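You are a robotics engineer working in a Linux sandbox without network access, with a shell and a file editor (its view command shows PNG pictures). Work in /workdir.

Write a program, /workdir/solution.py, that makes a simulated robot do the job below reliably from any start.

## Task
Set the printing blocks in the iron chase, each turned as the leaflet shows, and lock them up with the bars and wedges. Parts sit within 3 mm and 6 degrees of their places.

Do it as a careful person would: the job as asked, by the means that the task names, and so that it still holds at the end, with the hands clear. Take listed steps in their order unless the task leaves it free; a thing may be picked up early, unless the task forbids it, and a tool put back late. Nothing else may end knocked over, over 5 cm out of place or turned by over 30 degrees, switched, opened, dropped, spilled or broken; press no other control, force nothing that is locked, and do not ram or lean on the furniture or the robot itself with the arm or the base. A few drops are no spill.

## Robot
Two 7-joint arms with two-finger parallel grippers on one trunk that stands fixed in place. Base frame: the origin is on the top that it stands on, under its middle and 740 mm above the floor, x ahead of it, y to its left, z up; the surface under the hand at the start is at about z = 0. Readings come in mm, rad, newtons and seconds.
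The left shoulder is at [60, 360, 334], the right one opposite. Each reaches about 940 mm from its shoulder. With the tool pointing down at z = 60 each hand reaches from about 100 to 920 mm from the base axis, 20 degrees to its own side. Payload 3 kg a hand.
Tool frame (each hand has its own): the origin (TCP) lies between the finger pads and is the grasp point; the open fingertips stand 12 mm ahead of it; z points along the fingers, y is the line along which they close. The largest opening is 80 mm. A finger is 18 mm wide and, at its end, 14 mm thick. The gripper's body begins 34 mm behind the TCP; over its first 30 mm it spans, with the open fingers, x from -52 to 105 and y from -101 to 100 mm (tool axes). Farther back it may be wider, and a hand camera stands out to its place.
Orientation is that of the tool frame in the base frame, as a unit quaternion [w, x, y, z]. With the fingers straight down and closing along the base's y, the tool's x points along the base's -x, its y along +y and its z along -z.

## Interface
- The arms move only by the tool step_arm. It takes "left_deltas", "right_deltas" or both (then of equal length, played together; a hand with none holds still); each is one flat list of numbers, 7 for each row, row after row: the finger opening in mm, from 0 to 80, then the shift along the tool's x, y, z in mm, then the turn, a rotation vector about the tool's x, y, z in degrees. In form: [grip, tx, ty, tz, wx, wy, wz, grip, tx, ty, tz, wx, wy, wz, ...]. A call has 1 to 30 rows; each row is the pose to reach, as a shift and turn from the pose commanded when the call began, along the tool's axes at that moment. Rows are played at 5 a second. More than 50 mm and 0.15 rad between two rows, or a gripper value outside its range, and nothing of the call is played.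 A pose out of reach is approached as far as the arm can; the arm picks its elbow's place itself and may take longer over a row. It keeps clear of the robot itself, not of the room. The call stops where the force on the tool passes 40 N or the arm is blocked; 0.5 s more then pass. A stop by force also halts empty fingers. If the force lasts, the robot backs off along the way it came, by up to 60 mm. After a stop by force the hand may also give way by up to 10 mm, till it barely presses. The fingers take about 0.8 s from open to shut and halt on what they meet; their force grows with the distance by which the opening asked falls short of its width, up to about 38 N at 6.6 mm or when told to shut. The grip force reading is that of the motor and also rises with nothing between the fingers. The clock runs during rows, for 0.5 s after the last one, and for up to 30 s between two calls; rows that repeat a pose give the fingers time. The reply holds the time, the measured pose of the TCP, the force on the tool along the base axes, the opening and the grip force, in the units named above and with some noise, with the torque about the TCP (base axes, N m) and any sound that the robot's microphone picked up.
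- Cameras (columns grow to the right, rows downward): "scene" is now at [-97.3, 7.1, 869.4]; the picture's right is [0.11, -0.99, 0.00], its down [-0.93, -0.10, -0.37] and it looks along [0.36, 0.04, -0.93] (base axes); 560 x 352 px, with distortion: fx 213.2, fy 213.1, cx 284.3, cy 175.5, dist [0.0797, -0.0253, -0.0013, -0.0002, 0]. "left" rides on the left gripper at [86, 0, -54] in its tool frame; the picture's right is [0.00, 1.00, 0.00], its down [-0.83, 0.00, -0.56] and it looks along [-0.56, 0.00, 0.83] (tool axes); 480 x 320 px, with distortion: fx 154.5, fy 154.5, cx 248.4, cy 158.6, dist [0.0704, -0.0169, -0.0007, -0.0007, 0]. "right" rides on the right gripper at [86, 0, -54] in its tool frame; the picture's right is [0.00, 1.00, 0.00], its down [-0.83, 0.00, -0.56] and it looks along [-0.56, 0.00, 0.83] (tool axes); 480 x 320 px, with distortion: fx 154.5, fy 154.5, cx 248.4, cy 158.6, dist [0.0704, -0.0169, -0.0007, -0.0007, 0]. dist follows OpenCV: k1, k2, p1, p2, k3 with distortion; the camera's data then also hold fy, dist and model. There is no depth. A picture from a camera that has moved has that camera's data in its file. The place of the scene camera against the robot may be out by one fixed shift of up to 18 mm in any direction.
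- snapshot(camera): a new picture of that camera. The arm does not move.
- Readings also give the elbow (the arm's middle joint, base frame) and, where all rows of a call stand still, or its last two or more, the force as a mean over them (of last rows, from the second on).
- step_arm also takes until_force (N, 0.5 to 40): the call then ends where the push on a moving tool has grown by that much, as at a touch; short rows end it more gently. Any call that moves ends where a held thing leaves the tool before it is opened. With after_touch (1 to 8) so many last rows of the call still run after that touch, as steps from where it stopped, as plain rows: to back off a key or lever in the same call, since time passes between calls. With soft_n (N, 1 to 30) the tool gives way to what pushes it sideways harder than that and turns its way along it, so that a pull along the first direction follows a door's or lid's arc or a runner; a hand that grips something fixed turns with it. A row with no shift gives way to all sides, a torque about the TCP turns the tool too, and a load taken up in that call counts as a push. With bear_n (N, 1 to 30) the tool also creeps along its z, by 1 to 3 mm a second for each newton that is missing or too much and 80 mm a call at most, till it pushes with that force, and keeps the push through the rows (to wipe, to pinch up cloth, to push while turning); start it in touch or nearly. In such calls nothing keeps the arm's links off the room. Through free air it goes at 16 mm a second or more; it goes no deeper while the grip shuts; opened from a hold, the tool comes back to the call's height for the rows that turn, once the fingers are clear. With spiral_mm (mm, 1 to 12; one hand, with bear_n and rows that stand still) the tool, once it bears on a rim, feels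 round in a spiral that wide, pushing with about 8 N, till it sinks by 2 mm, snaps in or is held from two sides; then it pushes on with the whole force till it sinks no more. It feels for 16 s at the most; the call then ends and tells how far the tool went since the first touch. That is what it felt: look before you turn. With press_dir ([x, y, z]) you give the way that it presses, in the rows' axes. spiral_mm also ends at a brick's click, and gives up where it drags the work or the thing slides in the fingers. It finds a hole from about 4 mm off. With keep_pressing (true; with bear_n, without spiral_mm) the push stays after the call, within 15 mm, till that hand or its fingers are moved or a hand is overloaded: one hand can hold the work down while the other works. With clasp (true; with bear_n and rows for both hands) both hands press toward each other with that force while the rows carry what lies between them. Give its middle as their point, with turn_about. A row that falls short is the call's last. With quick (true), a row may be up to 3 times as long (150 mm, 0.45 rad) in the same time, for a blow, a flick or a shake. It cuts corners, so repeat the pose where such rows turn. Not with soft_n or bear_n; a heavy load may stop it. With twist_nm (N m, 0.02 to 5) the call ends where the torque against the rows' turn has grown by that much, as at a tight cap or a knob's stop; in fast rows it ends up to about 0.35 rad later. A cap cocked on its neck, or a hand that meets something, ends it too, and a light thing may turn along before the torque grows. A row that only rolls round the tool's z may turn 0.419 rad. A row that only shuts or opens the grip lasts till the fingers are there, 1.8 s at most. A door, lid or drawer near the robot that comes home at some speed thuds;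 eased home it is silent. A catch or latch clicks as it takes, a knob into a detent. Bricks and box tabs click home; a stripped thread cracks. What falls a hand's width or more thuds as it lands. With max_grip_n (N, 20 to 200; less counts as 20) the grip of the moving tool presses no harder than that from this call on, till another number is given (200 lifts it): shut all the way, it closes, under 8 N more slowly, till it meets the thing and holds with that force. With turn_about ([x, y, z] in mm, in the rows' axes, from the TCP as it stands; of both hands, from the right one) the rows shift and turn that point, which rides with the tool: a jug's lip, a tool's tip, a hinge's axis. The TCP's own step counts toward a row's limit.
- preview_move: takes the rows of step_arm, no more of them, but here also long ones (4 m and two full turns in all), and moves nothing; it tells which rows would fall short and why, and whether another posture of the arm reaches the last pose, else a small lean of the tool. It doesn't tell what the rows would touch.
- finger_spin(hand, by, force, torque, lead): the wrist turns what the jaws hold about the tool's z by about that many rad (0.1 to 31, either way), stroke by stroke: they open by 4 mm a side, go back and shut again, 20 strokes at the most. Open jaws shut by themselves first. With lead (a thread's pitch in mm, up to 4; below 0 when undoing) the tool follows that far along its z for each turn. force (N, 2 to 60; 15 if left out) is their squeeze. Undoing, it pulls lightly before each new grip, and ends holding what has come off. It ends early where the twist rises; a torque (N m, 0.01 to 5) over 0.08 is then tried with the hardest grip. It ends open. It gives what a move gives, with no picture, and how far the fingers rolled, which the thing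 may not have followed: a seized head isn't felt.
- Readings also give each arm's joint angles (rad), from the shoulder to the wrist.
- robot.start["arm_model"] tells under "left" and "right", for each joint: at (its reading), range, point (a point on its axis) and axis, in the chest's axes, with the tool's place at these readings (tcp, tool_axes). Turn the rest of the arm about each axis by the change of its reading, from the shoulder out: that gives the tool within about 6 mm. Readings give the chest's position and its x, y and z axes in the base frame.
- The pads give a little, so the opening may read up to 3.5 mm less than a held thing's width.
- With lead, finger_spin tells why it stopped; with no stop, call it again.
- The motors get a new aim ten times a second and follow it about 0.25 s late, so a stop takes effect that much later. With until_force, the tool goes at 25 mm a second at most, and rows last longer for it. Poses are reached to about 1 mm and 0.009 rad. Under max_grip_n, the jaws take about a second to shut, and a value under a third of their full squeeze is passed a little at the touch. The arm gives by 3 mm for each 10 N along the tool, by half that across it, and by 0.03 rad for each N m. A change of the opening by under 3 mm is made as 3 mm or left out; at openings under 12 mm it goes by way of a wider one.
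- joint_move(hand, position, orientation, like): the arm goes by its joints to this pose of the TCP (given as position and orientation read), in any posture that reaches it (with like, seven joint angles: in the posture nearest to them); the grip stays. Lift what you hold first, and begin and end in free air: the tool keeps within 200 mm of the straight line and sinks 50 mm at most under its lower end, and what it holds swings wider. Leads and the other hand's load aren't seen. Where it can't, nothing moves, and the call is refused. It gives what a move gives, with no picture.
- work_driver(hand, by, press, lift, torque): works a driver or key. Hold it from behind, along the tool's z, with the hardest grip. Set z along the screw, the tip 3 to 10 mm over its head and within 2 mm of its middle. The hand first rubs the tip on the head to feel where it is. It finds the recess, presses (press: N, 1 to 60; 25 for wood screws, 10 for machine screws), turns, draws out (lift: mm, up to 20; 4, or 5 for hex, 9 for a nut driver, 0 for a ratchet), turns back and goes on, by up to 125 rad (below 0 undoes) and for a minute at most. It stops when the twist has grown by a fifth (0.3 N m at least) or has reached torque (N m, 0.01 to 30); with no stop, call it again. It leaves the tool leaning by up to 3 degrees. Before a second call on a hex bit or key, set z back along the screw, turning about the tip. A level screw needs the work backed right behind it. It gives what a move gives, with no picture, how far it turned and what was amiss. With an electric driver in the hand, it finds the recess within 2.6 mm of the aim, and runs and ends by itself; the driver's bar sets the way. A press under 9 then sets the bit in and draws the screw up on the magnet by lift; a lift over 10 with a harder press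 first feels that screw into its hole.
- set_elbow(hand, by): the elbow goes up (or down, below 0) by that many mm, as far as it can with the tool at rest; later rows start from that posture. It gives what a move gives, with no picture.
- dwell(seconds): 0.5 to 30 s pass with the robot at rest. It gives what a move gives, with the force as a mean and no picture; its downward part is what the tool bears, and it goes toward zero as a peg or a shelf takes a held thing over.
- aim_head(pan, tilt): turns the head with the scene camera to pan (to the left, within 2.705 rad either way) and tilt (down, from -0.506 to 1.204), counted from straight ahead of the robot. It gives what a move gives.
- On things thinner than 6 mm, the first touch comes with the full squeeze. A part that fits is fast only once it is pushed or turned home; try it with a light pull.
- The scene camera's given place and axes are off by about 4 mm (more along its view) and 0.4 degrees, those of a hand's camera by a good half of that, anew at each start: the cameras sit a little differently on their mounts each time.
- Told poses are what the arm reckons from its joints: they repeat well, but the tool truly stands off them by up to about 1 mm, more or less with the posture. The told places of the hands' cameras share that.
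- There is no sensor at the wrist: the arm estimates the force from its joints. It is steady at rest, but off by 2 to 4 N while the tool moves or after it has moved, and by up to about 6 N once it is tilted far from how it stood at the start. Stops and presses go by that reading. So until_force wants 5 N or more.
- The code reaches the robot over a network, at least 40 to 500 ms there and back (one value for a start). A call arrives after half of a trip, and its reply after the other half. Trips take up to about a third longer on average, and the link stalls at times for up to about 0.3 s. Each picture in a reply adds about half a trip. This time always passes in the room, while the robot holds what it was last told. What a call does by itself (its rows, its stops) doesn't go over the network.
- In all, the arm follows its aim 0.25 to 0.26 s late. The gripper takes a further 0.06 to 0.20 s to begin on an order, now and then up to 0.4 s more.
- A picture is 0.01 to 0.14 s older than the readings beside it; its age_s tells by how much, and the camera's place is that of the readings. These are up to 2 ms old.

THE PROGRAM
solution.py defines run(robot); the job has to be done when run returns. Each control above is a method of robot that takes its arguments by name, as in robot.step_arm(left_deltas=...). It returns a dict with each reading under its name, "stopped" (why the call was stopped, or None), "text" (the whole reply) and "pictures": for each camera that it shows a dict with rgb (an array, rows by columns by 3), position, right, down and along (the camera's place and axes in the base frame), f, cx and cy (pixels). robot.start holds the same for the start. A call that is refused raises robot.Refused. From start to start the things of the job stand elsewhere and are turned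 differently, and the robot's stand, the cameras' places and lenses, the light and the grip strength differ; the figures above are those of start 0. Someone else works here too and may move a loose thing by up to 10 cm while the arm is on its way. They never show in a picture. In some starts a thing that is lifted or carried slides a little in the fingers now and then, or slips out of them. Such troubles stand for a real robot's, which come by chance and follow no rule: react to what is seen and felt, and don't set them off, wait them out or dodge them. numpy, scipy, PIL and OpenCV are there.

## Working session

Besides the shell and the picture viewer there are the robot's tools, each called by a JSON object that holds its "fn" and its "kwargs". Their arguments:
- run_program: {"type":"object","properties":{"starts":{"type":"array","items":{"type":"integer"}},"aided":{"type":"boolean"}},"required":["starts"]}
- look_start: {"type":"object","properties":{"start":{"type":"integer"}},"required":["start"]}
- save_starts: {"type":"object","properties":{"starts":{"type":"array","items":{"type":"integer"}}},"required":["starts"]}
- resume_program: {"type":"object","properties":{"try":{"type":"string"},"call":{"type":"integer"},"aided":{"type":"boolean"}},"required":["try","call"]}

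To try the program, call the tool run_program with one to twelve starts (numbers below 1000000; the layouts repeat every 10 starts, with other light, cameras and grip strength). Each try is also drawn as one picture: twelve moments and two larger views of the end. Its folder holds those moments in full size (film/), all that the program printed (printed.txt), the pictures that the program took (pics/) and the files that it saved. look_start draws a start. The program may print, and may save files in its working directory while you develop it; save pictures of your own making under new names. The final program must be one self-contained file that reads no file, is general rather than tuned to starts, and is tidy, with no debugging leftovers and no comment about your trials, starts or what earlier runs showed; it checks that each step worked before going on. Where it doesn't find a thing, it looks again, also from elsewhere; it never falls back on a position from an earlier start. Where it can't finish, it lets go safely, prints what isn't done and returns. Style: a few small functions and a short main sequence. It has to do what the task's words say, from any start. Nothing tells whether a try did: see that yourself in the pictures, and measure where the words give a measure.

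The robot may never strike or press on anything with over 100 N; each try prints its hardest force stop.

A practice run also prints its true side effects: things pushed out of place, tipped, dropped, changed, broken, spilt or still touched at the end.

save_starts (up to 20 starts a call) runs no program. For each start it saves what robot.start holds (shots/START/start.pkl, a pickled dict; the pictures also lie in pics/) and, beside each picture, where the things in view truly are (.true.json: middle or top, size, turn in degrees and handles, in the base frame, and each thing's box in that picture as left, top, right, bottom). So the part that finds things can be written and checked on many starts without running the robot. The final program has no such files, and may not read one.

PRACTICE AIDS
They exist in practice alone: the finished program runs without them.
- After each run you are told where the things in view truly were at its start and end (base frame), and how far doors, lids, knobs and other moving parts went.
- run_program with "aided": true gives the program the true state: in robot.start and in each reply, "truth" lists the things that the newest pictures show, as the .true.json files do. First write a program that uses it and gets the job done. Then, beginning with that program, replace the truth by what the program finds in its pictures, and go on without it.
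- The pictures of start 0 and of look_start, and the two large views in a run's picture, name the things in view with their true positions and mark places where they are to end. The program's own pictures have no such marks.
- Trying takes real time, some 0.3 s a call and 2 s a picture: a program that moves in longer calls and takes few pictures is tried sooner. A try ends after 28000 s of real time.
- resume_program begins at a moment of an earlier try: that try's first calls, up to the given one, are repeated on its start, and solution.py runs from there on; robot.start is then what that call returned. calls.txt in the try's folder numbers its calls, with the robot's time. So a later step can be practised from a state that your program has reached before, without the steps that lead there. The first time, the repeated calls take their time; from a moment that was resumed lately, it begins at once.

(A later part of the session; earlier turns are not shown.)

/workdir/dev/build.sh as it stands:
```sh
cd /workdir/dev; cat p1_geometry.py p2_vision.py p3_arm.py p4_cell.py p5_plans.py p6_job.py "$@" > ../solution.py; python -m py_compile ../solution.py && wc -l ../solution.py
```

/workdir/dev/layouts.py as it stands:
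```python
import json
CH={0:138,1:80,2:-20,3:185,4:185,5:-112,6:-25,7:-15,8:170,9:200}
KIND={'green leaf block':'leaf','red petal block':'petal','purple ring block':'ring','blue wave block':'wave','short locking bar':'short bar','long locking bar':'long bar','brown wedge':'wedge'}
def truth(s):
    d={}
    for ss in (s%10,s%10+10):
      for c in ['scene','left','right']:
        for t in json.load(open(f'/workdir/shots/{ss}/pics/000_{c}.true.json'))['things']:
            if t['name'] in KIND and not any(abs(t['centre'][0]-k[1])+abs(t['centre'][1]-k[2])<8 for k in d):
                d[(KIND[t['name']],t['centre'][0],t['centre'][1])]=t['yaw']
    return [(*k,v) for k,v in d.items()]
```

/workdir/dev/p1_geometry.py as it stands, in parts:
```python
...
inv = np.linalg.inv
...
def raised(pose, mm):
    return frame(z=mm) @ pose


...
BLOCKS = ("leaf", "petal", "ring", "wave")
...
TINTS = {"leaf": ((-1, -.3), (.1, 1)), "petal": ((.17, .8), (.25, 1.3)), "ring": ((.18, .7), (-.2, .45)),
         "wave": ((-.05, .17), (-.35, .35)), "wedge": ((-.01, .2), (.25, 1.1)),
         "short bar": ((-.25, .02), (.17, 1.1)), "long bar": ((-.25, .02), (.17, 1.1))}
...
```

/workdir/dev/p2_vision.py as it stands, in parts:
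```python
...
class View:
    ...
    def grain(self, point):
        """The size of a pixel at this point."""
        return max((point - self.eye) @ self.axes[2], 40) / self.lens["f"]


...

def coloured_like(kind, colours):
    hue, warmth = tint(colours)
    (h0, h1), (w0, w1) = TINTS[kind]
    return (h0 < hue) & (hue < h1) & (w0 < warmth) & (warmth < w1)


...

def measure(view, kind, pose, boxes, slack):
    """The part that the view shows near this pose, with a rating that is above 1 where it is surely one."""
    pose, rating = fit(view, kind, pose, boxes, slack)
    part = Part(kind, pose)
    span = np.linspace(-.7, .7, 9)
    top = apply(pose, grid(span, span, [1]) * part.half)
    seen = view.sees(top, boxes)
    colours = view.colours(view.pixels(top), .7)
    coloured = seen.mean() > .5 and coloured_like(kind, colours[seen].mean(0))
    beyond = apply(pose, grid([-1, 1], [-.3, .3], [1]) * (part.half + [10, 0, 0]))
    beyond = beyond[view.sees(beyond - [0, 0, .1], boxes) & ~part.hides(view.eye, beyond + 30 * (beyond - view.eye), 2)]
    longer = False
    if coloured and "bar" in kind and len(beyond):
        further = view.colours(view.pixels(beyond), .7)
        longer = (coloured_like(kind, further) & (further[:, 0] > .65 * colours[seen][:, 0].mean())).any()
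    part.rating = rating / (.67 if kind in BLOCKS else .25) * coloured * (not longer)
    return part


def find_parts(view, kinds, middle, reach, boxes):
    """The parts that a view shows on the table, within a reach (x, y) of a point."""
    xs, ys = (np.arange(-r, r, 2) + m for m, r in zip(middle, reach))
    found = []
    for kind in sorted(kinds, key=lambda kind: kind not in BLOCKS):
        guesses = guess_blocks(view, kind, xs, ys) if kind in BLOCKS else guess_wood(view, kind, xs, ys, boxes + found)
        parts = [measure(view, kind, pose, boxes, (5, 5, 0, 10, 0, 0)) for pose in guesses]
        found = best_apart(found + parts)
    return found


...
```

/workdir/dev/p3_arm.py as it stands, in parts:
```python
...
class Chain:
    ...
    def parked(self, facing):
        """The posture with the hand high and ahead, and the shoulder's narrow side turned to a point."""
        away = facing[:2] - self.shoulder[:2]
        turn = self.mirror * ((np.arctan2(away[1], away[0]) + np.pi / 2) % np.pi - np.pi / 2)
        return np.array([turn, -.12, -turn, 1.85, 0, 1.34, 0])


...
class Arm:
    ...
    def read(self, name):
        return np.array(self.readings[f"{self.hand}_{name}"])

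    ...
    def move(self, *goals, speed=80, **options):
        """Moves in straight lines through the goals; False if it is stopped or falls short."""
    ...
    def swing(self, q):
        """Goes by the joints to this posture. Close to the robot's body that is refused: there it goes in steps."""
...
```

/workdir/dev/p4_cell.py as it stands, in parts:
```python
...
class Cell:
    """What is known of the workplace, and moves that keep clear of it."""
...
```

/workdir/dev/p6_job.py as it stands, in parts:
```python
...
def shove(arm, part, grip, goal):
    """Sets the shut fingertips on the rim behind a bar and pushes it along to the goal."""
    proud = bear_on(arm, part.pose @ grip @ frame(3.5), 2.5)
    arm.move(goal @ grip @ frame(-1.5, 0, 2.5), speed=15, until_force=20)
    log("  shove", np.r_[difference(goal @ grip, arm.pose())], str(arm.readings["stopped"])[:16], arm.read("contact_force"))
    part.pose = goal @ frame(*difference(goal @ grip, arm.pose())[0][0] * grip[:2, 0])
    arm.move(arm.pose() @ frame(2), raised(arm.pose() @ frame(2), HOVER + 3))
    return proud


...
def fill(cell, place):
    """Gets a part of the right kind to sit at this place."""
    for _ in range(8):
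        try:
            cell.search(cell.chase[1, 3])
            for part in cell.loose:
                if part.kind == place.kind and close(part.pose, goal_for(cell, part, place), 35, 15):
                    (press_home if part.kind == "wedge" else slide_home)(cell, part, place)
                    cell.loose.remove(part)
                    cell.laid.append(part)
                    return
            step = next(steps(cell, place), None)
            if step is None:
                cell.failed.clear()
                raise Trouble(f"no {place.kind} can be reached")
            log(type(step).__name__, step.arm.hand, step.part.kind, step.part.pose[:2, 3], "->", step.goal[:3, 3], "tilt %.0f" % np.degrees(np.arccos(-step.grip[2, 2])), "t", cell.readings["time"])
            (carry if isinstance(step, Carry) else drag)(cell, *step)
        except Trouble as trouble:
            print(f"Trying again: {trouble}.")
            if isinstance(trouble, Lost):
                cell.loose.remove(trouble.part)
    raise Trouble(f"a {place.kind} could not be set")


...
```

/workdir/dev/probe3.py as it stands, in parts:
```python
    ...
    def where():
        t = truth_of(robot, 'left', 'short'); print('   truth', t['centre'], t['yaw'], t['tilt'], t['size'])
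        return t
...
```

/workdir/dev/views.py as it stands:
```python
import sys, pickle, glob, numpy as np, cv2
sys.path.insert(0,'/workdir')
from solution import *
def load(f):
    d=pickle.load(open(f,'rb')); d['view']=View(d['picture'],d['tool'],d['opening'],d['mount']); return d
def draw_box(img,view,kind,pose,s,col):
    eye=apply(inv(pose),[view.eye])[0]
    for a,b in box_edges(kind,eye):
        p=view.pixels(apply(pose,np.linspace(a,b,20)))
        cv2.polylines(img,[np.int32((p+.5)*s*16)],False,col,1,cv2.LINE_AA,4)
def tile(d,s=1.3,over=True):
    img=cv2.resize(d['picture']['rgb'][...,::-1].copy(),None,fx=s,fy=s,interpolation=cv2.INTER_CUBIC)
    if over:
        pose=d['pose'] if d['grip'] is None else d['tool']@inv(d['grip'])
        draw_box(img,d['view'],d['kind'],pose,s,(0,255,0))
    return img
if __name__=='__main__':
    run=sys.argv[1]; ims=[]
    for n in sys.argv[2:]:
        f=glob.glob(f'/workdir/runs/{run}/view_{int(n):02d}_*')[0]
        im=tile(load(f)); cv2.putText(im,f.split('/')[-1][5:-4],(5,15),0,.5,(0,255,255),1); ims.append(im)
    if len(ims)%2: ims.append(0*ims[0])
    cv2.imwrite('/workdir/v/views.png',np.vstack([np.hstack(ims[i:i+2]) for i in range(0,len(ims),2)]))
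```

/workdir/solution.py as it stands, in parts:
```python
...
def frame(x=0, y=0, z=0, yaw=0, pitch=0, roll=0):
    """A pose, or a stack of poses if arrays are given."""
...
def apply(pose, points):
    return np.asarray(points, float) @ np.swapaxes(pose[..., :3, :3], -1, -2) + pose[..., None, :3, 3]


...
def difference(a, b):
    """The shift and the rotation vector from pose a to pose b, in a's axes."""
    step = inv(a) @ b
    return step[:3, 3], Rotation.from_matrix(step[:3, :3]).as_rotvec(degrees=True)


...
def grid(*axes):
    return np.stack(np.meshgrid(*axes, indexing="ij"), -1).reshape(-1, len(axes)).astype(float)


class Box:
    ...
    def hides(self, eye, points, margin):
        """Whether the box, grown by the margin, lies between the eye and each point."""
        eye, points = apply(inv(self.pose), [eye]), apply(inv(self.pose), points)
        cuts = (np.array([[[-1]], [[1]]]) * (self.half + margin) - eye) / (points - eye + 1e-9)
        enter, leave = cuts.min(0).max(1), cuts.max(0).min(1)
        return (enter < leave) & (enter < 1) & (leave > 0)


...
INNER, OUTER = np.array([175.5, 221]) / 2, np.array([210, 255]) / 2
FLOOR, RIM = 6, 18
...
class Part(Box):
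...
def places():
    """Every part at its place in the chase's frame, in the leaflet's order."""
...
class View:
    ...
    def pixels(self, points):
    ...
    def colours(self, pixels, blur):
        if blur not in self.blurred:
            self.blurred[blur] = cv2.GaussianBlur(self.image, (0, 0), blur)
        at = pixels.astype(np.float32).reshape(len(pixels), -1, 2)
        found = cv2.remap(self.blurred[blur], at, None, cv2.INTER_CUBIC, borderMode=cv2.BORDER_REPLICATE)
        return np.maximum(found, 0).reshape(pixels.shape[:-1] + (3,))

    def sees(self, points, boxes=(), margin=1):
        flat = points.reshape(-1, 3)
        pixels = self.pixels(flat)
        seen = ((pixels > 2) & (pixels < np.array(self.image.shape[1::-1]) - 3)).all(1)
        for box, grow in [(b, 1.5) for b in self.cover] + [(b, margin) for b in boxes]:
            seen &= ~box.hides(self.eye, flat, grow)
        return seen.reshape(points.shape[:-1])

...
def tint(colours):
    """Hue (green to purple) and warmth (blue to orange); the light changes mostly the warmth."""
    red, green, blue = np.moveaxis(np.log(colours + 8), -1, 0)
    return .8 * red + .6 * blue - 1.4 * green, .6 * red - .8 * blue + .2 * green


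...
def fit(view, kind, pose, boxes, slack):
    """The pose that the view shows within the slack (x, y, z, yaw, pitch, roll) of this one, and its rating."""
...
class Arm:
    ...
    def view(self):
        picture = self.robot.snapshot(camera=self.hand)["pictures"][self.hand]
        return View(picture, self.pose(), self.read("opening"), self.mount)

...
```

View /workdir/v/views.png

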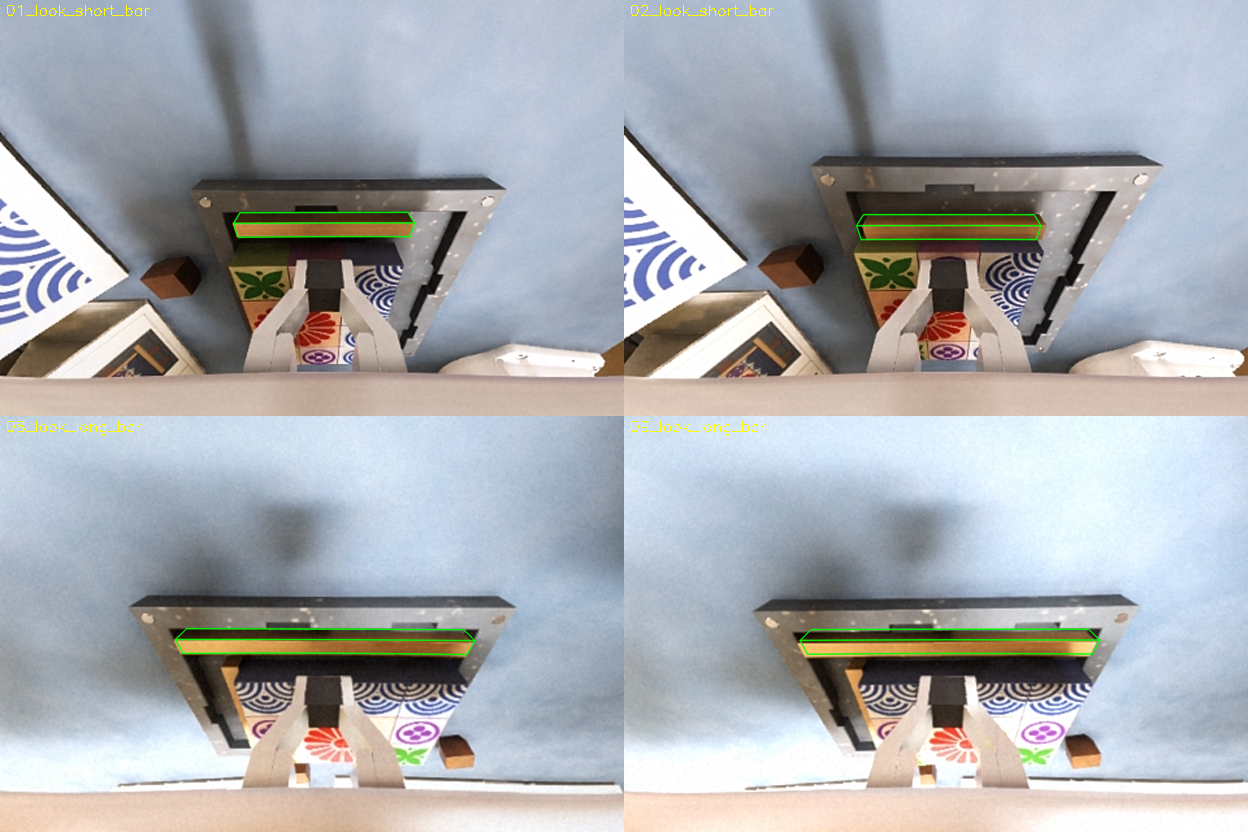

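```bash
cd /workdir; cat > dev/t12.py <<'E'
from views import *
import solution as S
def rimboxes(chase):
    out=[]
    for side, (dx, dy) in product((-1, 1), np.eye(2)):
        middle, thick = side * (INNER + OUTER) / 2, OUTER - INNER
        out.append(Box(chase @ frame(dx * middle[0], dy * middle[1], RIM / 2), (*np.where([dx, dy], thick, 2 * OUTER), RIM)))
    return out
if __name__=='__main__':
  for f in sorted(glob.glob('/workdir/runs/01[48]_start*/view_*look*bar.pkl')):
    d=load(f); view=d['view']; kind=d['kind']
    if '014' in f and int(f.split('view_')[1][:2])>13: continue
    boxes=rimboxes(d['chase'])+[Part(p.kind,d['chase']@p.pose) for p in places()[:12+(kind=='long bar')]]
    pose,rating=fit(view,kind,d['pose'],boxes,(8,8,0,4,0,0)); part=Part(kind,pose)
    span = np.linspace(-.7, .7, 9); top = apply(pose, grid(span, span, [1]) * part.half); seen=view.sees(top,boxes)
    c=view.colours(view.pixels(top),.7)[seen].mean(0)
    beyond = apply(pose, grid([-1, 1], [-.3, .3], [1]) * (part.half + [10, 0, 0]))
    beyond = beyond[view.sees(beyond - [0, 0, .1], boxes) & ~part.hides(view.eye, beyond + 30 * (beyond - view.eye), 2)]
    fu=view.colours(view.pixels(beyond),.7) if len(beyond) else np.zeros((0,3))
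    print(f.split('runs/')[1][:28],np.r_[difference(d['pose'],pose)][[0,1,5]],'%.2f seen %.2f'%(rating,seen.mean()),c,np.round(np.array(tint(c))*100),'|',[(np.round(np.array(tint(x))*100).tolist(),int(x[0])) for x in fu[::2]])
E
cd dev; python t12.py 2>&1 | cut -c1-190 | head -50
```

```text
014_start0/view_01_look_shor [-0.2  0.7 -0. ] 0.57 seen 1.00 [151.3 105.2  59.4] [-4. 62.] | [([2.0, -11.0], 117), ([1.0, 12.0], 34)]
014_start0/view_03_look_shor [-0.7 -0.2  0.2] 0.66 seen 0.89 [128.8  80.1  37.5] [-4. 79.] | [([1.0, 24.0], 64)]
014_start0/view_04_look_shor [-1.3 -2.4 -0.7] 0.59 seen 0.89 [141.5  91.   45. ] [-5. 75.] | [([1.0, 8.0], 89)]
014_start0/view_05_look_shor [ 2.8 -1.4  0.2] 0.00 seen 0.79 [24.5 19.  15.2] [ 6. 23.] | [([4.0, 7.0], 100)]
014_start0/view_06_look_shor [ 2.   2.2 -0.7] 0.55 seen 0.89 [137.6  87.9  43.1] [-4. 75.] | [([3.0, 8.0], 89)]
014_start0/view_07_look_shor [-0.1 -2.3  0.3] 0.49 seen 0.89 [126.   81.9  42.9] [-2. 69.] | [([3.0, 10.0], 93)]
014_start0/view_08_look_shor [-0.4 -0.3 -0.6] 0.52 seen 0.89 [127.6  82.8  42.8] [-3. 70.] | [([3.0, 10.0], 93)]
014_start0/view_09_look_long [-1.2 -0.4 -0. ] 0.64 seen 0.67 [190.3 139.   80.6] [-6. 58.] | [([-1.0, 2.0], 51)]
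014_start0/view_11_look_long [-0.3  1.2  0.4] 0.58 seen 1.00 [161.6 108.8  54.1] [-8. 73.] | [([-0.0, 3.0], 146), ([-1.0, -14.0], 126)]
014_start0/view_13_look_long [-15.6   0.5   0.9] 0.54 seen 0.67 [193.5 143.6  80.7] [-9. 60.] | [([-8.0, 65.0], 195)]
014_start6/view_01_look_shor [0.7 0.8 0.4] 0.47 seen 1.00 [222.2 164.3  92.7] [-9. 60.] | [([-3.0, -4.0], 133), ([-2.0, -10.0], 125)]
014_start6/view_03_look_shor [ 0.9 -0.6  1.8] 0.55 seen 0.89 [202.2 148.   83.6] [-8. 61.] | [([0.0, 5.0], 115)]
014_start6/view_04_look_shor [0.7 1.4 0.5] 0.46 seen 0.89 [147.  103.4  57.6] [-5. 62.] | [([1.0, 6.0], 104)]
014_start6/view_05_look_long [-2.   0.3 -0. ] 0.54 seen 1.00 [196.6 146.3  85. ] [-8. 57.] | [([-1.0, -9.0], 177), ([-3.0, 4.0], 32)]
014_start6/view_07_look_long [-12.9   1.1   0.6] 0.50 seen 0.67 [174.6 128.2  74.1] [-7. 58.] | [([-5.0, 80.0], 124)]
014_start6/view_08_look_long [-12.   -1.9  -0. ] 0.49 seen 0.67 [169.3 122.1  69. ] [-7. 61.] | []
014_start6/view_09_look_long [-13.6  -1.8   0. ] 0.49 seen 0.67 [159.7 115.3  65. ] [-7. 60.] | [([-6.0, 80.0], 114)]
014_start6/view_10_look_long [-12.7  -0.7  -0.1] 0.49 seen 0.67 [163.2 117.5  66.3] [-7. 61.] | []
014_start6/view_11_look_long [-15.2  -1.6  -0. ] 0.49 seen 0.67 [182.2 133.1  75.9] [-7. 59.] | [([-5.0, 78.0], 131)]
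014_start6/view_12_look_long [-11.6  -1.7   0. ] 0.49 seen 0.67 [167.4 120.2  67.5] [-7. 61.] | []
014_start6/view_13_look_long [-15.7  -2.3   0. ] 0.49 seen 0.67 [158.5 114.3  64.5] [-7. 60.] | [([-7.0, 80.0], 110)]
018_start0/view_01_look_shor [0.3 0.2 0.5] 0.65 seen 1.00 [163.2 106.7  52. ] [-7. 76.] | [([2.0, 1.0], 172), ([1.0, 21.0], 78)]
018_start0/view_02_look_shor [-4.1 -0.3  0.2] 0.48 seen 1.00 [125.8  78.7  38.2] [-3. 76.] | [([2.0, 2.0], 178), ([0.0, 20.0], 74)]
018_start0/view_03_look_long [-1.3 -0.3 -0. ] 0.65 seen 0.67 [218.1 162.2  95.6] [-7. 57.] | [([-4.0, 2.0], 59)]
018_start0/view_05_look_long [0.5 0.8 0.1] 0.60 seen 1.00 [169.  112.6  55.9] [-7. 74.] | [([4.0, 6.0], 100), ([-2.0, -13.0], 129)]
018_start0/view_06_look_long [-0.5  1.1 -0. ] 0.57 seen 1.00 [198.9 139.3  70.5] [-11.  71.] | [([1.0, -4.0], 132), ([-2.0, -13.0], 155)]
018_start0/view_08_look_long [ 0.4  1.4 -0.5] 0.54 seen 1.00 [178.3 122.6  61. ] [-10.  72.] | [([0.0, 3.0], 134), ([-0.0, 22.0], 123)]
018_start0/view_09_look_long [-1.7 -2.7  0.3] 0.55 seen 1.00 [193.3 132.3  66.5] [-9. 72.] | [([1.0, 22.0], 126), ([1.0, 1.0], 157)]
018_start0/view_10_look_long [-1.8 -2.5  0.4] 0.55 seen 1.00 [173.  118.3  58.8] [-9. 73.] | [([0.0, 21.0], 116), ([1.0, 1.0], 141)]
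018_start0/view_11_look_long [-1.6 -3.2  0.4] 0.55 seen 1.00 [189.3 131.2  66.5] [-10.  71.] | [([-0.0, 23.0], 123), ([1.0, 2.0], 152)]
018_start0/view_12_look_long [-1.2 -3.   0.6] 0.54 seen 1.00 [202.8 139.8  71.3] [-9. 71.] | [([-2.0, 23.0], 128), ([1.0, 2.0], 163)]
```

```bash
cd /workdir; cat > dev/ed.py <<'E'
def sub(f,a,b):
    f='/workdir/dev/'+f; s=open(f).read(); assert s.count(a)==1,(f,a,s.count(a)); open(f,'w').write(s.replace(a,b))
def between(f,a,b,new):
    f='/workdir/dev/'+f; s=open(f).read(); i=s.index(a); j=s.index(b,i) if b else len(s); open(f,'w').write(s[:i]+new+s[j:])
E
cd dev; python - <<'E'
from ed import *
sub('p2_vision.py','''def coloured_like(kind, colours):
    hue, warmth = tint(colours)
    (h0, h1), (w0, w1) = TINTS[kind]
''','''def coloured_like(kind, colours, margin=0):
    hue, warmth = tint(colours)
    (h0, h1), (w0, w1) = np.add(TINTS[kind], (-margin, margin))
''')
between('p2_vision.py','    seen = view.sees(top, boxes)\n','def find_parts','''    seen = view.sees(top, boxes)
    if seen.mean() > .5:
        colour = view.colours(view.pixels(top), .7)[seen].mean(0)
        if coloured_like(kind, colour, .02) and not ("bar" in kind and runs_on(view, part, colour, boxes)):
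            part.rating = rating / (.67 if kind in BLOCKS else .25)
    return part


''')
sub('p2_vision.py','def measure(view,','''def runs_on(view, bar, colour, boxes):
    """Whether a bar's colour is also seen beyond one of its ends."""
    beyond = apply(bar.pose, grid([-1, 1], [-.3, .3], [.99]) * (bar.half + [10, 0, 0]))
    clear = view.sees(beyond, boxes) & ~bar.hides(view.eye, beyond + 30 * (beyond - view.eye), 2)
    off = np.transpose(tint(view.colours(view.pixels(beyond), .7))) - tint(colour)
    return (np.abs(off[clear]) < (.1, .25)).all(1).any()


def measure(view,''')
sub('p6_job.py',"arm.move(goal @ grip @ frame(-1.5, 0, 2.5), speed=15","arm.move(raised(goal @ grip @ frame(-1.5), proud), speed=15")
E
sh build.sh log.py resume0.py
```

```text
1263 ../solution.py
```

{"fn": "resume_program", "kwargs": {"try": "014_start0", "call": 398}}

```text
start 0: the program ran to its end; ended at 991 s after 175 calls; force stops 0; side effects: none; picture: runs/019_start0/film.png
truly, at the start (base frame, mm): green leaf block middle [407.0, 393.0, 14.0], turned -132.0 degrees; red petal block middle [497.0, -308.0, 14.0], turned -100.0 degrees; red petal block middle [24.0, 199.0, 14.0], turned -13.0 degrees; green leaf block middle [120.0, -73.0, 14.0], turned 20.0 degrees; purple ring block middle [203.0, -173.0, 14.0], turned 117.0 degrees; red petal block middle [103.0, 154.0, 14.0], turned 142.0 degrees; red petal block middle [251.0, -264.0, 14.0], turned -37.0 degrees; blue wave block middle [336.0, 561.0, 14.0], turned -88.0 degrees; blue wave block middle [453.0, -142.0, 14.0], turned 13.0 degrees; blue wave block middle [232.0, -57.0, 14.0], turned 17.0 degrees; blue wave block middle [218.0, 369.0, 14.0], turned -4.0 degrees; short locking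 bar middle [303.0, -157.0, 7.0], turned -133.0 degrees; long locking bar middle [355.0, 470.0, 7.0], turned 174.0 degrees; brown wedge middle [403.0, 298.0, 13.0], turned 17.0 degrees; brown wedge middle [457.0, 105.0, 13.0], turned 99.0 degrees; brown wedge middle [128.0, -259.0, 13.0], turned -157.0 degrees
truly, at the end (base frame, mm): green leaf block middle [371.0, 228.0, 20.0], turned -180.0 degrees; red petal block middle [371.0, 183.0, 20.0], turned -90.0 degrees; red petal block middle [326.0, 138.0, 20.0], turned 90.0 degrees; green leaf block middle [371.0, 93.0, 20.0], turned 0.0 degrees; purple ring block middle [326.0, 228.0, 20.0], turned -180.0 degrees; red petal block middle [326.0, 183.0, 20.0], turned 0.0 degrees; red petal block middle [371.0, 138.0, 20.0], turned -180.0 degrees; purple ring block middle [326.0, 93.0, 20.0], turned -90.0 degrees; blue wave block middle [281.0, 138.0, 20.0], turned -90.0 degrees; blue wave block middle [281.0, 228.0, 20.0], turned -90.0 degrees; blue wave block middle [281.0, 183.0, 20.0], turned -90.0 degrees; blue wave block middle [281.0, 93.0, 20.0], turned -90.0 degrees; short locking bar middle [326.0, 63.0, 13.0], turned 180.0 degrees; long locking bar middle [252.0, 141.0, 13.0], turned -90.0 degrees; brown wedge middle [229.0, 114.0, 19.0], turned 90.0 degrees; brown wedge middle [229.0, 205.0, 19.0], turned 90.0 degrees
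[359.6 472.6] -> [375.  348.9   7. ] tilt 0 t 782.7
  look long bar [-0.8  1.1 -0. ] rating 2.57
  lower [-0.5  0.5  0.8  0.3 -0.  -0.2] None
  grip 13.0 37.6
  lower [0.  0.8 0.2 0.  0.3 0.1] None
Carry right long bar [375.  348.9] -> [234.3 138.8  19.3] tilt 0 t 808.1
  look long bar [0.6 0.2 0.2] rating 2.37
  lower [ 0.6 -0.2  0.2  0.1  0.  -0.2] None
  grip 13.0 38.7
  lower [-0.5 -0.1 -0.1  0.2 -0.1  0.1] None
  wall at -0.31562826860740145 stopped in row 9 [-2.  -0.2  0.9]
  lower [-0.5  0.1  0.1 -0.2  0.3  0.1] None
  look long bar [1.1 0.8 0.6] rating 2.30
  off [ -0.5 -17.7   0.6]
  bear [ 0.  -0.2 -0.5 -0.1  0.1  0. ] None [-2.6 -3.6 10.5]
  shove [ 0.8  0.2  2.7 -0.1 -0.2 -0.2] None [-7.4  0.2  3.9]
  look long bar [-0.7  1.6 -0.5] rating 1.73
  home [-0.7  0.8 -0.5]
Carry right wedge [457. 105.] -> [229.7 203.8  18.5] tilt 0 t 855.6
  look wedge [-1.2 -1.3  0.6] rating 2.04
  lower [ 0.1 -0.1  0.   0.3  0.1 -0. ] None
  grip 29.1 37.9
  lower [-0.3  0.7 -0.4  0.2  0.1  0.3] None
  look wedge [-0.1 -0.2  0.7] rating 1.64
  bear [-0.2  0.3 -0.2 -0.1 -0.2 -0. ] None [-3.5 -8.  19.8]
  look wedge [0.2 0.4 1.2] rating 1.70
  home [0.1 0.2 1.9]
Carry right wedge [403. 298.] -> [229.8 113.2  18.5] tilt 0 t 887.8
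  look wedge [ 0.2 -0.9 -0.7] rating 1.53
  lower [ 0.1  0.9 -0.2  0.2  0.1  0. ] None
  grip 29.1 38.2
  lower [ 0.1 -1.  -1.8  0.3  0.  -0.1] None
  look wedge [ 0.2  0.8 -1.7] rating 1.98
  bear [ 0.3 -0.7 -0.4  0.1  0.   0.2] None [-5.1 -5.6 21.7]
  look wedge [ 0.1 -0.2  0.4] rating 1.97
  home [ 0.3  0.6 -1.2]
Carry left wedge [ 128. -259.] -> [ 165.  -211.1   12.5] tilt 30 t 921.3
Trying again: the left arm finds no way.
Carry left wedge [ 128. -259.] -> [ 165.  -211.1   12.5] tilt 53 t 936.8
Trying again: the left arm finds no way.
Carry right wedge [ 128. -259.] -> [ 165.  -211.1   12.5] tilt 53 t 940.2
Trying again: the right arm finds no way.
Carry left wedge [ 128. -259.] -> [ 165.  -211.1   12.5] tilt 15 t 957.8
Trying again: the left arm finds no way.
Drag left wedge [ 128. -259.] -> [ 168.  -259.    12.5] tilt 15 t 968.9
Trying again: the left arm finds no way.
Drag left wedge [ 128. -259.] -> [ 168.  -259.    12.5] tilt 15 t 970.9
Trying again: the left arm finds no way.
Drag left wedge [ 128. -259.] -> [ 168.  -259.    12.5] tilt 15 t 970.9
Trying again: the left arm finds no way.
Drag left wedge [ 128. -259.] -> [ 168.  -259.    12.5] tilt 45 t 970.9
Trying again: the left arm finds no way.
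Not done a wedge could not be set
```

```bash
cd /workdir; ls runs/019_start0 | grep "view.*wedge" | tr '\n' ' '; cat > dev/t13.py <<'E'
from views import *
ims=[]
for f in sorted(glob.glob('/workdir/runs/019_start0/view_*wedge.pkl')):
    d=load(f); pose=d['pose'] if d['grip'] is None else d['tool']@inv(d['grip'])
    c=d['view'].pixels(pose[None,:3,3])[0]; r=int(32/d['view'].grain(pose[:3,3]))
    im=cv2.getRectSubPix(d['picture']['rgb'][...,::-1].copy(),(2*r,2*r),tuple(map(float,c)))
    im=cv2.resize(im,(310,310),interpolation=cv2.INTER_CUBIC); im=np.uint8(255*(im/255.)**.6); cv2.putText(im,f.split('view_')[1][:-4],(3,12),0,.45,(0,255,255)); ims.append(im)
while len(ims)%4: ims.append(0*ims[0])
cv2.imwrite('/workdir/v/views.png',np.vstack([np.hstack(ims[i:i+4]) for i in range(0,len(ims),4)]))
E
cd dev; python t13.py; ls /workdir/v | head -50 | tr '\n' ' '
```

```text
view_10_look_wedge.pkl view_11_held_wedge.pkl view_12_look_wedge.pkl view_13_look_wedge.pkl view_14_look_wedge.pkl view_15_held_wedge.pkl view_16_look_wedge.pkl view_17_look_wedge.pkl a.png all0.png all1.png all2.png b.png left.png right.png scene.png views.png 
```

View /workdir/v/views.png

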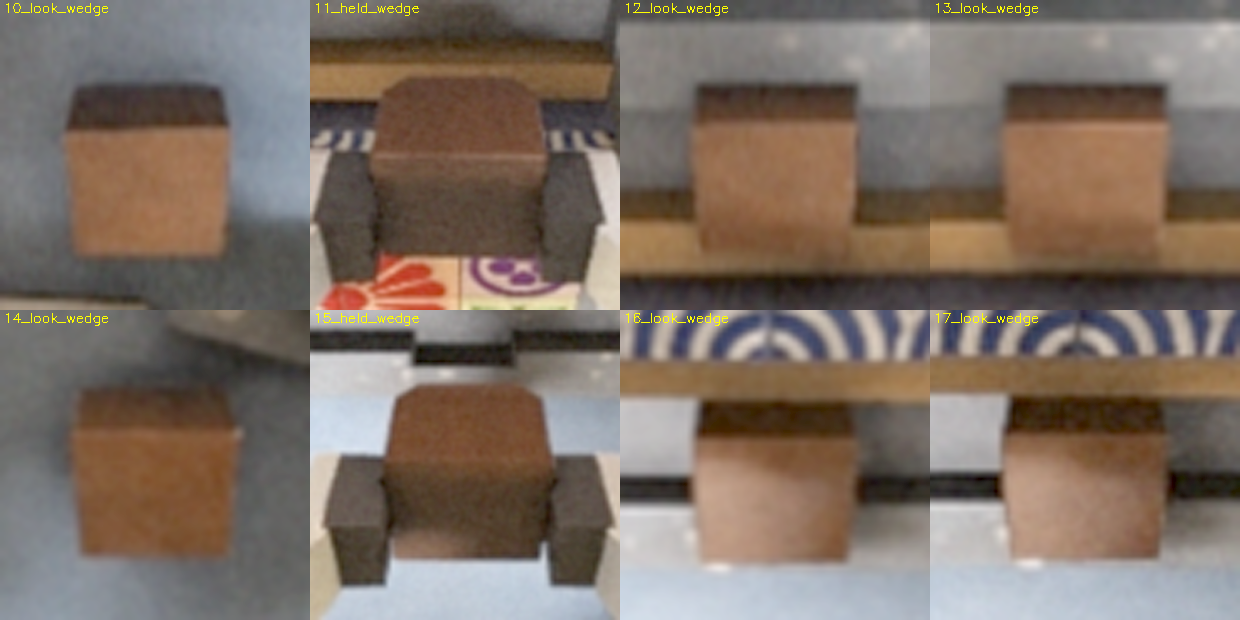

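```bash
cd /workdir; awk '$2>915' runs/019_start0/calls.txt | cut -c1-150 | tr '\n' ';' | head -c 3000; echo; ls runs/019_start0 | grep state; cat dev/t9.py | head -50
```

```text
497 917.6 s step_arm;498 919.7 s step_arm;499 921.3 s step_arm;500 921.5 s snapshot;501 923.3 s step_arm;502 924.4 s joint_move;503 927.9 s joint_move;504 932.3 s joint_move;505 934.9 s joint_move;506 935.2 s preview_move;507 936.8 s joint_move;508 937.0 s preview_move;509 940.2 s joint_move;510 941.3 s preview_move;511 942.3 s preview_move;512 944.3 s step_arm;513 949.0 s joint_move;514 952.9 s joint_move;515 955.8 s joint_move;516 956.1 s preview_move;517 957.8 s joint_move;518 958.1 s preview_move;519 959.4 s joint_move;520 962.2 s joint_move;521 963.5 s joint_move;522 967.0 s joint_move;523 967.2 s preview_move;524 968.9 s joint_move;525 969.1 s preview_move;526 970.9 s step_arm;527 972.1 s preview_move;528 973.2 s preview_move;529 974.5 s preview_move;530 975.6 s preview_move;531 977.1 s preview_move;532 978.2 s preview_move;533 981.6 s joint_move;534 981.9 s preview_move;535 983.2 s preview_move;536 986.2 s joint_move;537 989.6 s joint_move;538 990.7 s joint_move;
state_00749.2_12.pkl
state_00761.5_13.pkl
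state_00855.6_14.pkl
state_00887.8_15.pkl
state_00921.3_16.pkl
# offline planning test with true part poses
import sys,pickle,time,glob; sys.path.insert(0,'/workdir/dev')
exec(''.join(open(f'/workdir/dev/{f}.py').read() for f in('p1_geometry','p2_vision','p3_arm','p4_cell','p5_plans','p6_job','log')))
from layouts import KIND
TURN={'leaf':0,'ring':0,'wave':90,'petal':-90}
CAL=pickle.load(open('/tmp/cal.pkl','rb')); LEAF=pickle.load(open('/tmp/leaf.pkl','rb'))
def D(s): return '/workdir/runs/'+('005_start0' if s==0 else f'006_start{s}')
class R:
    class Refused(Exception): pass
def make(s):
    r=R(); r.start=pickle.load(open(f'/workdir/shots/{s}/start.pkl','rb')); cell=Cell(r); cell.chase=CAL[s,'right'][1]
    cell.fixed.append(Box(cell.chase @ frame(0, 760, 500), (2000, 100, 1000)))
    for a in cell.arms:
        a.chase=cell.chase
        def swing(q,a=a): cell.readings[a.hand+'_joint angles']=q.copy(); cell.n+=1; return True
        a.swing=swing; cell.readings[a.hand+'_joint angles']=a.chain.parked(cell.chase[:3,3])
    cell.n=0
    for side, (dx, dy) in product((-1, 1), np.eye(2)):
        middle, thick = side * (INNER + OUTER) / 2, OUTER - INNER
        size = (*np.where([dx, dy], thick, 2 * OUTER), RIM)
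        cell.rim.append(Box(cell.chase @ frame(dx * middle[0], dy * middle[1], RIM / 2), size))
    cell.leaflets=[Box(*b) for b in LEAF[s]]; T=[]
    for n in ['mid0','mid1','left0','left1','right0','right1']:
        t=pickle.load(open(f'{D(s)}/view_{n}.pkl','rb'))['truth']
        for t in (t['things'] if isinstance(t,dict) else t):
            if t['name'] in KIND and not any(np.hypot(t['centre'][0]-u[1],t['centre'][1]-u[2])<5 for u in T): T.append((KIND[t['name']],*t['centre'][:2],t['yaw']))
    cell.loose=[Part(k,frame(x,y,SIZES[k][2]/2,yaw+TURN.get(k,0))) for k,x,y,yaw in T]
    return cell
if __name__=='__main__':
  for s in map(int,sys.argv[1]):
    cell=make(s); print('layout',s,len(cell.loose),dict(cell.missing())); T0=time.time(); out=''
    for place in places():
        for k in range(4):
            t0=time.time(); st=next(steps(cell,place),None); dt=time.time()-t0
            if st is None and place.kind=='wedge' and cell.missing(): break
            if st is None: print('  NONE',place.kind,[p.pose[:2,3] for p in cell.loose if p.kind==place.kind],'%.1f'%dt); break
            inside=Box(cell.chase,(*2*INNER,100)).distance(st.goal[:3,3])<0; a=st.arm; t0=time.time(); n0=cell.n
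            try:
                cell.readings[a.hand+'_opening']=open_for(st.part); cell.travel(a,st.start)
                if isinstance(st,Carry): cell.readings[a.hand+'_opening']=SIZES[st.part.kind][1]; cell.travel(a,st.end,load_balls(st.part,inv(st.grip)))
            except Trouble as e: print('  route',e,st.part.kind,st.part.pose[:2,3],st.goal[:2,3])
            out+=f'{a.hand[0]}{cell.n-n0} '
            if isinstance(st,Drag) or cell.awkwardness(a,st.start)>2.5 or dt>15 or time.time()-t0>3: print('  ',type(st).__name__,a.hand,place.kind,st.part.pose[:2,3],st.goal[:2,3],'tilt %.0f awk %.1f'%(np.degrees(np.arccos(-st.grip[2,2])),cell.awkwardness(a,st.start)),'%.1f %.1f'%(dt,time.time()-t0))
            st.part.pose=st.goal
            if inside: st.part.pose=cell.chase@place.pose; cell.loose.remove(st.part); cell.laid.append(st.part); break
    print('  ',out,'%.0fs'%(time.time()-T0))
```

View /workdir/runs/019_start0/film.png

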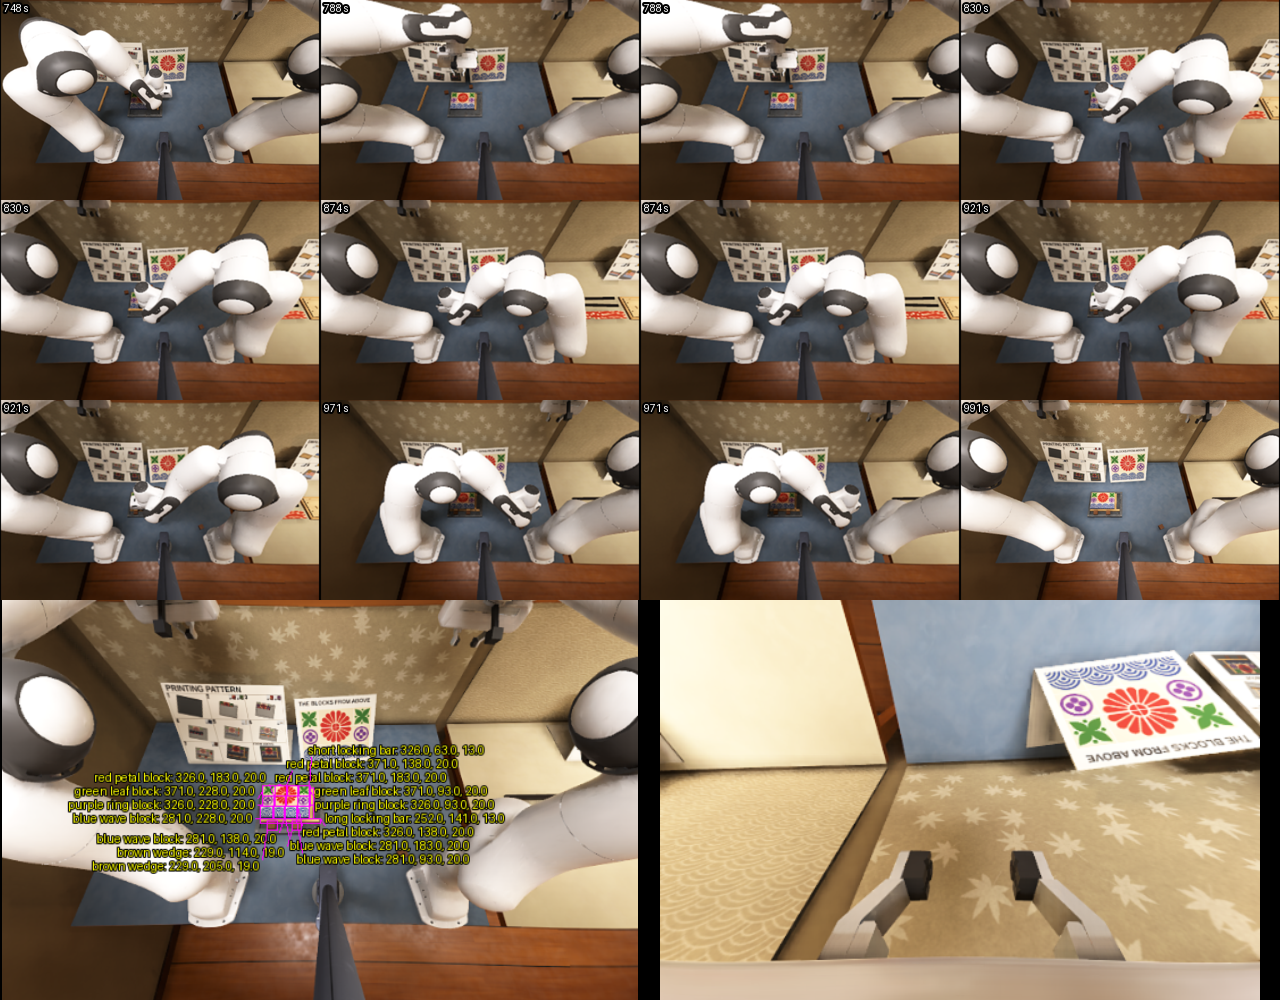

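```bash
cd /workdir; cat > dev/resume.py <<'E'

def restore(robot, folder):
    now = robot.start['time']
    f = min(glob.glob(f'/workdir/runs/{folder}/state_*'), key=lambda f: abs(float(f.split('state_')[1][:7]) - now))
    state, readings = pickle.load(open(f, 'rb')); print('state', f[-20:], 'now', now)
    for k in readings: robot.start.setdefault(k, readings[k])
    cell = Cell(robot)
    def rich(o):
        if isinstance(o, tuple) and isinstance(o[0], str):
            if o[0] == 'Box': return Box(o[1], o[2])
            p = Part(o[1], o[2]); p.rating = o[3]; return p
        return [rich(x) for x in o] if isinstance(o, list) else o
    for a, s in zip(cell.arms, state.pop('armstate')): a.grip, a.mount, a.chase = s
    for k, v in state.items(): setattr(cell, k, rich(v))
    return cell

def talk(robot):
    jm, pm = robot.joint_move, robot.preview_move
    def joint_move(**k):
        try: return jm(**k)
        except robot.Refused as e: print('   refused', np.array(k['position']), str(e)[:150]); raise
    def preview_move(**k):
        r = pm(**k); print('   preview', r['text'][:330].replace('\n', ' ')); return r
    robot.joint_move, robot.preview_move = joint_move, preview_move

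def run(robot):
    cell = restore(robot, FOLDER)
    if TALK: talk(robot)
    try:
        for place in places()[len(cell.laid):]: fill(cell, place)
    except Trouble as t: print('Not done', t)
    for arm in cell.arms: cell.swing(arm, arm.chain.parked(cell.chase[:3, 3]))
E
echo "FOLDER='019_start0'; TALK=1" > dev/args.py; sed -i 's/for _ in range(8):/for _ in range(3):/' dev/p6_job.py; sh dev/build.sh log.py resume.py args.py
```

```text
1274 ../solution.py
```

{"fn": "resume_program", "kwargs": {"try": "019_start0", "call": 500}}

```text
start 0: the program ran to its end; ended at 971 s after 33 calls; force stops 0; side effects: none; picture: runs/020_start0/film.png
truly, at the start (base frame, mm): green leaf block middle [407.0, 393.0, 14.0], turned -132.0 degrees; red petal block middle [497.0, -308.0, 14.0], turned -100.0 degrees; red petal block middle [24.0, 199.0, 14.0], turned -13.0 degrees; green leaf block middle [120.0, -73.0, 14.0], turned 20.0 degrees; purple ring block middle [203.0, -173.0, 14.0], turned 117.0 degrees; red petal block middle [103.0, 154.0, 14.0], turned 142.0 degrees; red petal block middle [251.0, -264.0, 14.0], turned -37.0 degrees; blue wave block middle [336.0, 561.0, 14.0], turned -88.0 degrees; blue wave block middle [453.0, -142.0, 14.0], turned 13.0 degrees; blue wave block middle [232.0, -57.0, 14.0], turned 17.0 degrees; blue wave block middle [218.0, 369.0, 14.0], turned -4.0 degrees; short locking bar middle [303.0, -157.0, 7.0], turned -133.0 degrees; long locking bar middle [355.0, 470.0, 7.0], turned 174.0 degrees; brown wedge middle [403.0, 298.0, 13.0], turned 17.0 degrees; brown wedge middle [457.0, 105.0, 13.0], turned 99.0 degrees; brown wedge middle [128.0, -259.0, 13.0], turned -157.0 degrees
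truly, at the end (base frame, mm): green leaf block middle [371.0, 228.0, 20.0], turned -180.0 degrees; red petal block middle [371.0, 183.0, 20.0], turned -90.0 degrees; red petal block middle [326.0, 137.0, 20.0], turned 90.0 degrees; green leaf block middle [371.0, 93.0, 20.0], turned 0.0 degrees; purple ring block middle [326.0, 228.0, 20.0], turned -180.0 degrees; red petal block middle [326.0, 183.0, 20.0], turned 0.0 degrees; red petal block middle [371.0, 138.0, 20.0], turned -180.0 degrees; purple ring block middle [326.0, 92.0, 20.0], turned -90.0 degrees; blue wave block middle [281.0, 137.0, 20.0], turned -90.0 degrees; blue wave block middle [281.0, 228.0, 20.0], turned -90.0 degrees; blue wave block middle [281.0, 183.0, 20.0], turned -90.0 degrees; blue wave block middle [281.0, 92.0, 20.0], turned -90.0 degrees; short locking bar middle [322.0, 63.0, 13.0], turned -180.0 degrees; long locking bar middle [206.0, 146.0, 30.0], turned -176.0 degrees; brown wedge middle [230.0, 116.0, 19.0], turned 98.0 degrees; brown wedge middle [229.0, 204.0, 19.0], turned 90.0 degrees
row 7: the arm would meet the robot's body; short by 10.0 mm and 0.035 rad; no clear posture reaches the last pose from here; it does with the tool turned by [-0.419, -0.175, 0.262] rad about the base axes)
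   refused [ 133.5 -256.7   77.9] it found no way there; nothing moved
   preview left hand would fall short: row 5, 6, 7 (row 5: the arm would meet the robot's body; short by 4.0 mm and 0.017 rad; no clear posture reaches the last pose from here; it does with the tool turned by [-0.419, -0.175, 0.262] rad about the base axes)
Trying again: the left arm finds no way.
Carry left wedge [ 128. -259.] -> [ 165.  -211.1   12.5] tilt 53 t 937.8
   refused [ 141.3 -255.    94.8] it found no way there; nothing moved
   preview left hand would fall short: row 2, 3, 4, 5, 6, 7 (row 2: the arm would meet the robot's body; short by 1.0 mm and 0.07 rad; no clear posture reaches the last pose from here; it does with the tool turned by [-0.209, 0.489, 0.017] rad about the base axes)
   refused [ 136.8 -255.3   76.2] it found no way there; nothing moved
   refused [ 138.5 -255.3   79.2] it found no way there; nothing moved
   refused [ 141.  -255.4   83.8] it found no way there; nothing moved
   preview left hand would fall short: row 4, 5, 6, 7 (row 4: the arm would meet the robot's body; short by 3.0 mm and 0.0 rad; no clear posture reaches the last pose from here; it does with the tool turned by [-0.14, -0.07, 0.209] rad about the base axes)
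Trying again: the left arm finds no way.
Carry right wedge [ 128. -259.] -> [ 165.  -211.1   12.5] tilt 53 t 944.6
   refused [ 136.8 -255.3   76.2] it found no way there; nothing moved
   refused [ 139.6 -254.4   77.5] it found no way there; nothing moved
   preview right hand would fall short: row 7 (row 7: the arm would meet the robot's body; short by 4.0 mm and 0.0 rad; no clear posture reaches the last pose from here; it does with the tool turned by [-0.14, -0.07, 0.209] rad about the base axes)
   refused [ 136.8 -255.3   76.2] it found no way there; nothing moved
   refused [ 138.2 -254.8   76.9] it found no way there; nothing moved
   refused [ 140.4 -254.1   78. ] it found no way there; nothing moved
   preview right hand would fall short: row 7 (row 7: the arm would meet the robot's body; short by 4.0 mm and 0.0 rad; no clear posture reaches the last pose from here; it does with the tool turned by [-0.14, -0.07, 0.209] rad about the base axes)
Trying again: the right arm finds no way.
Not done a wedge could not be set
```

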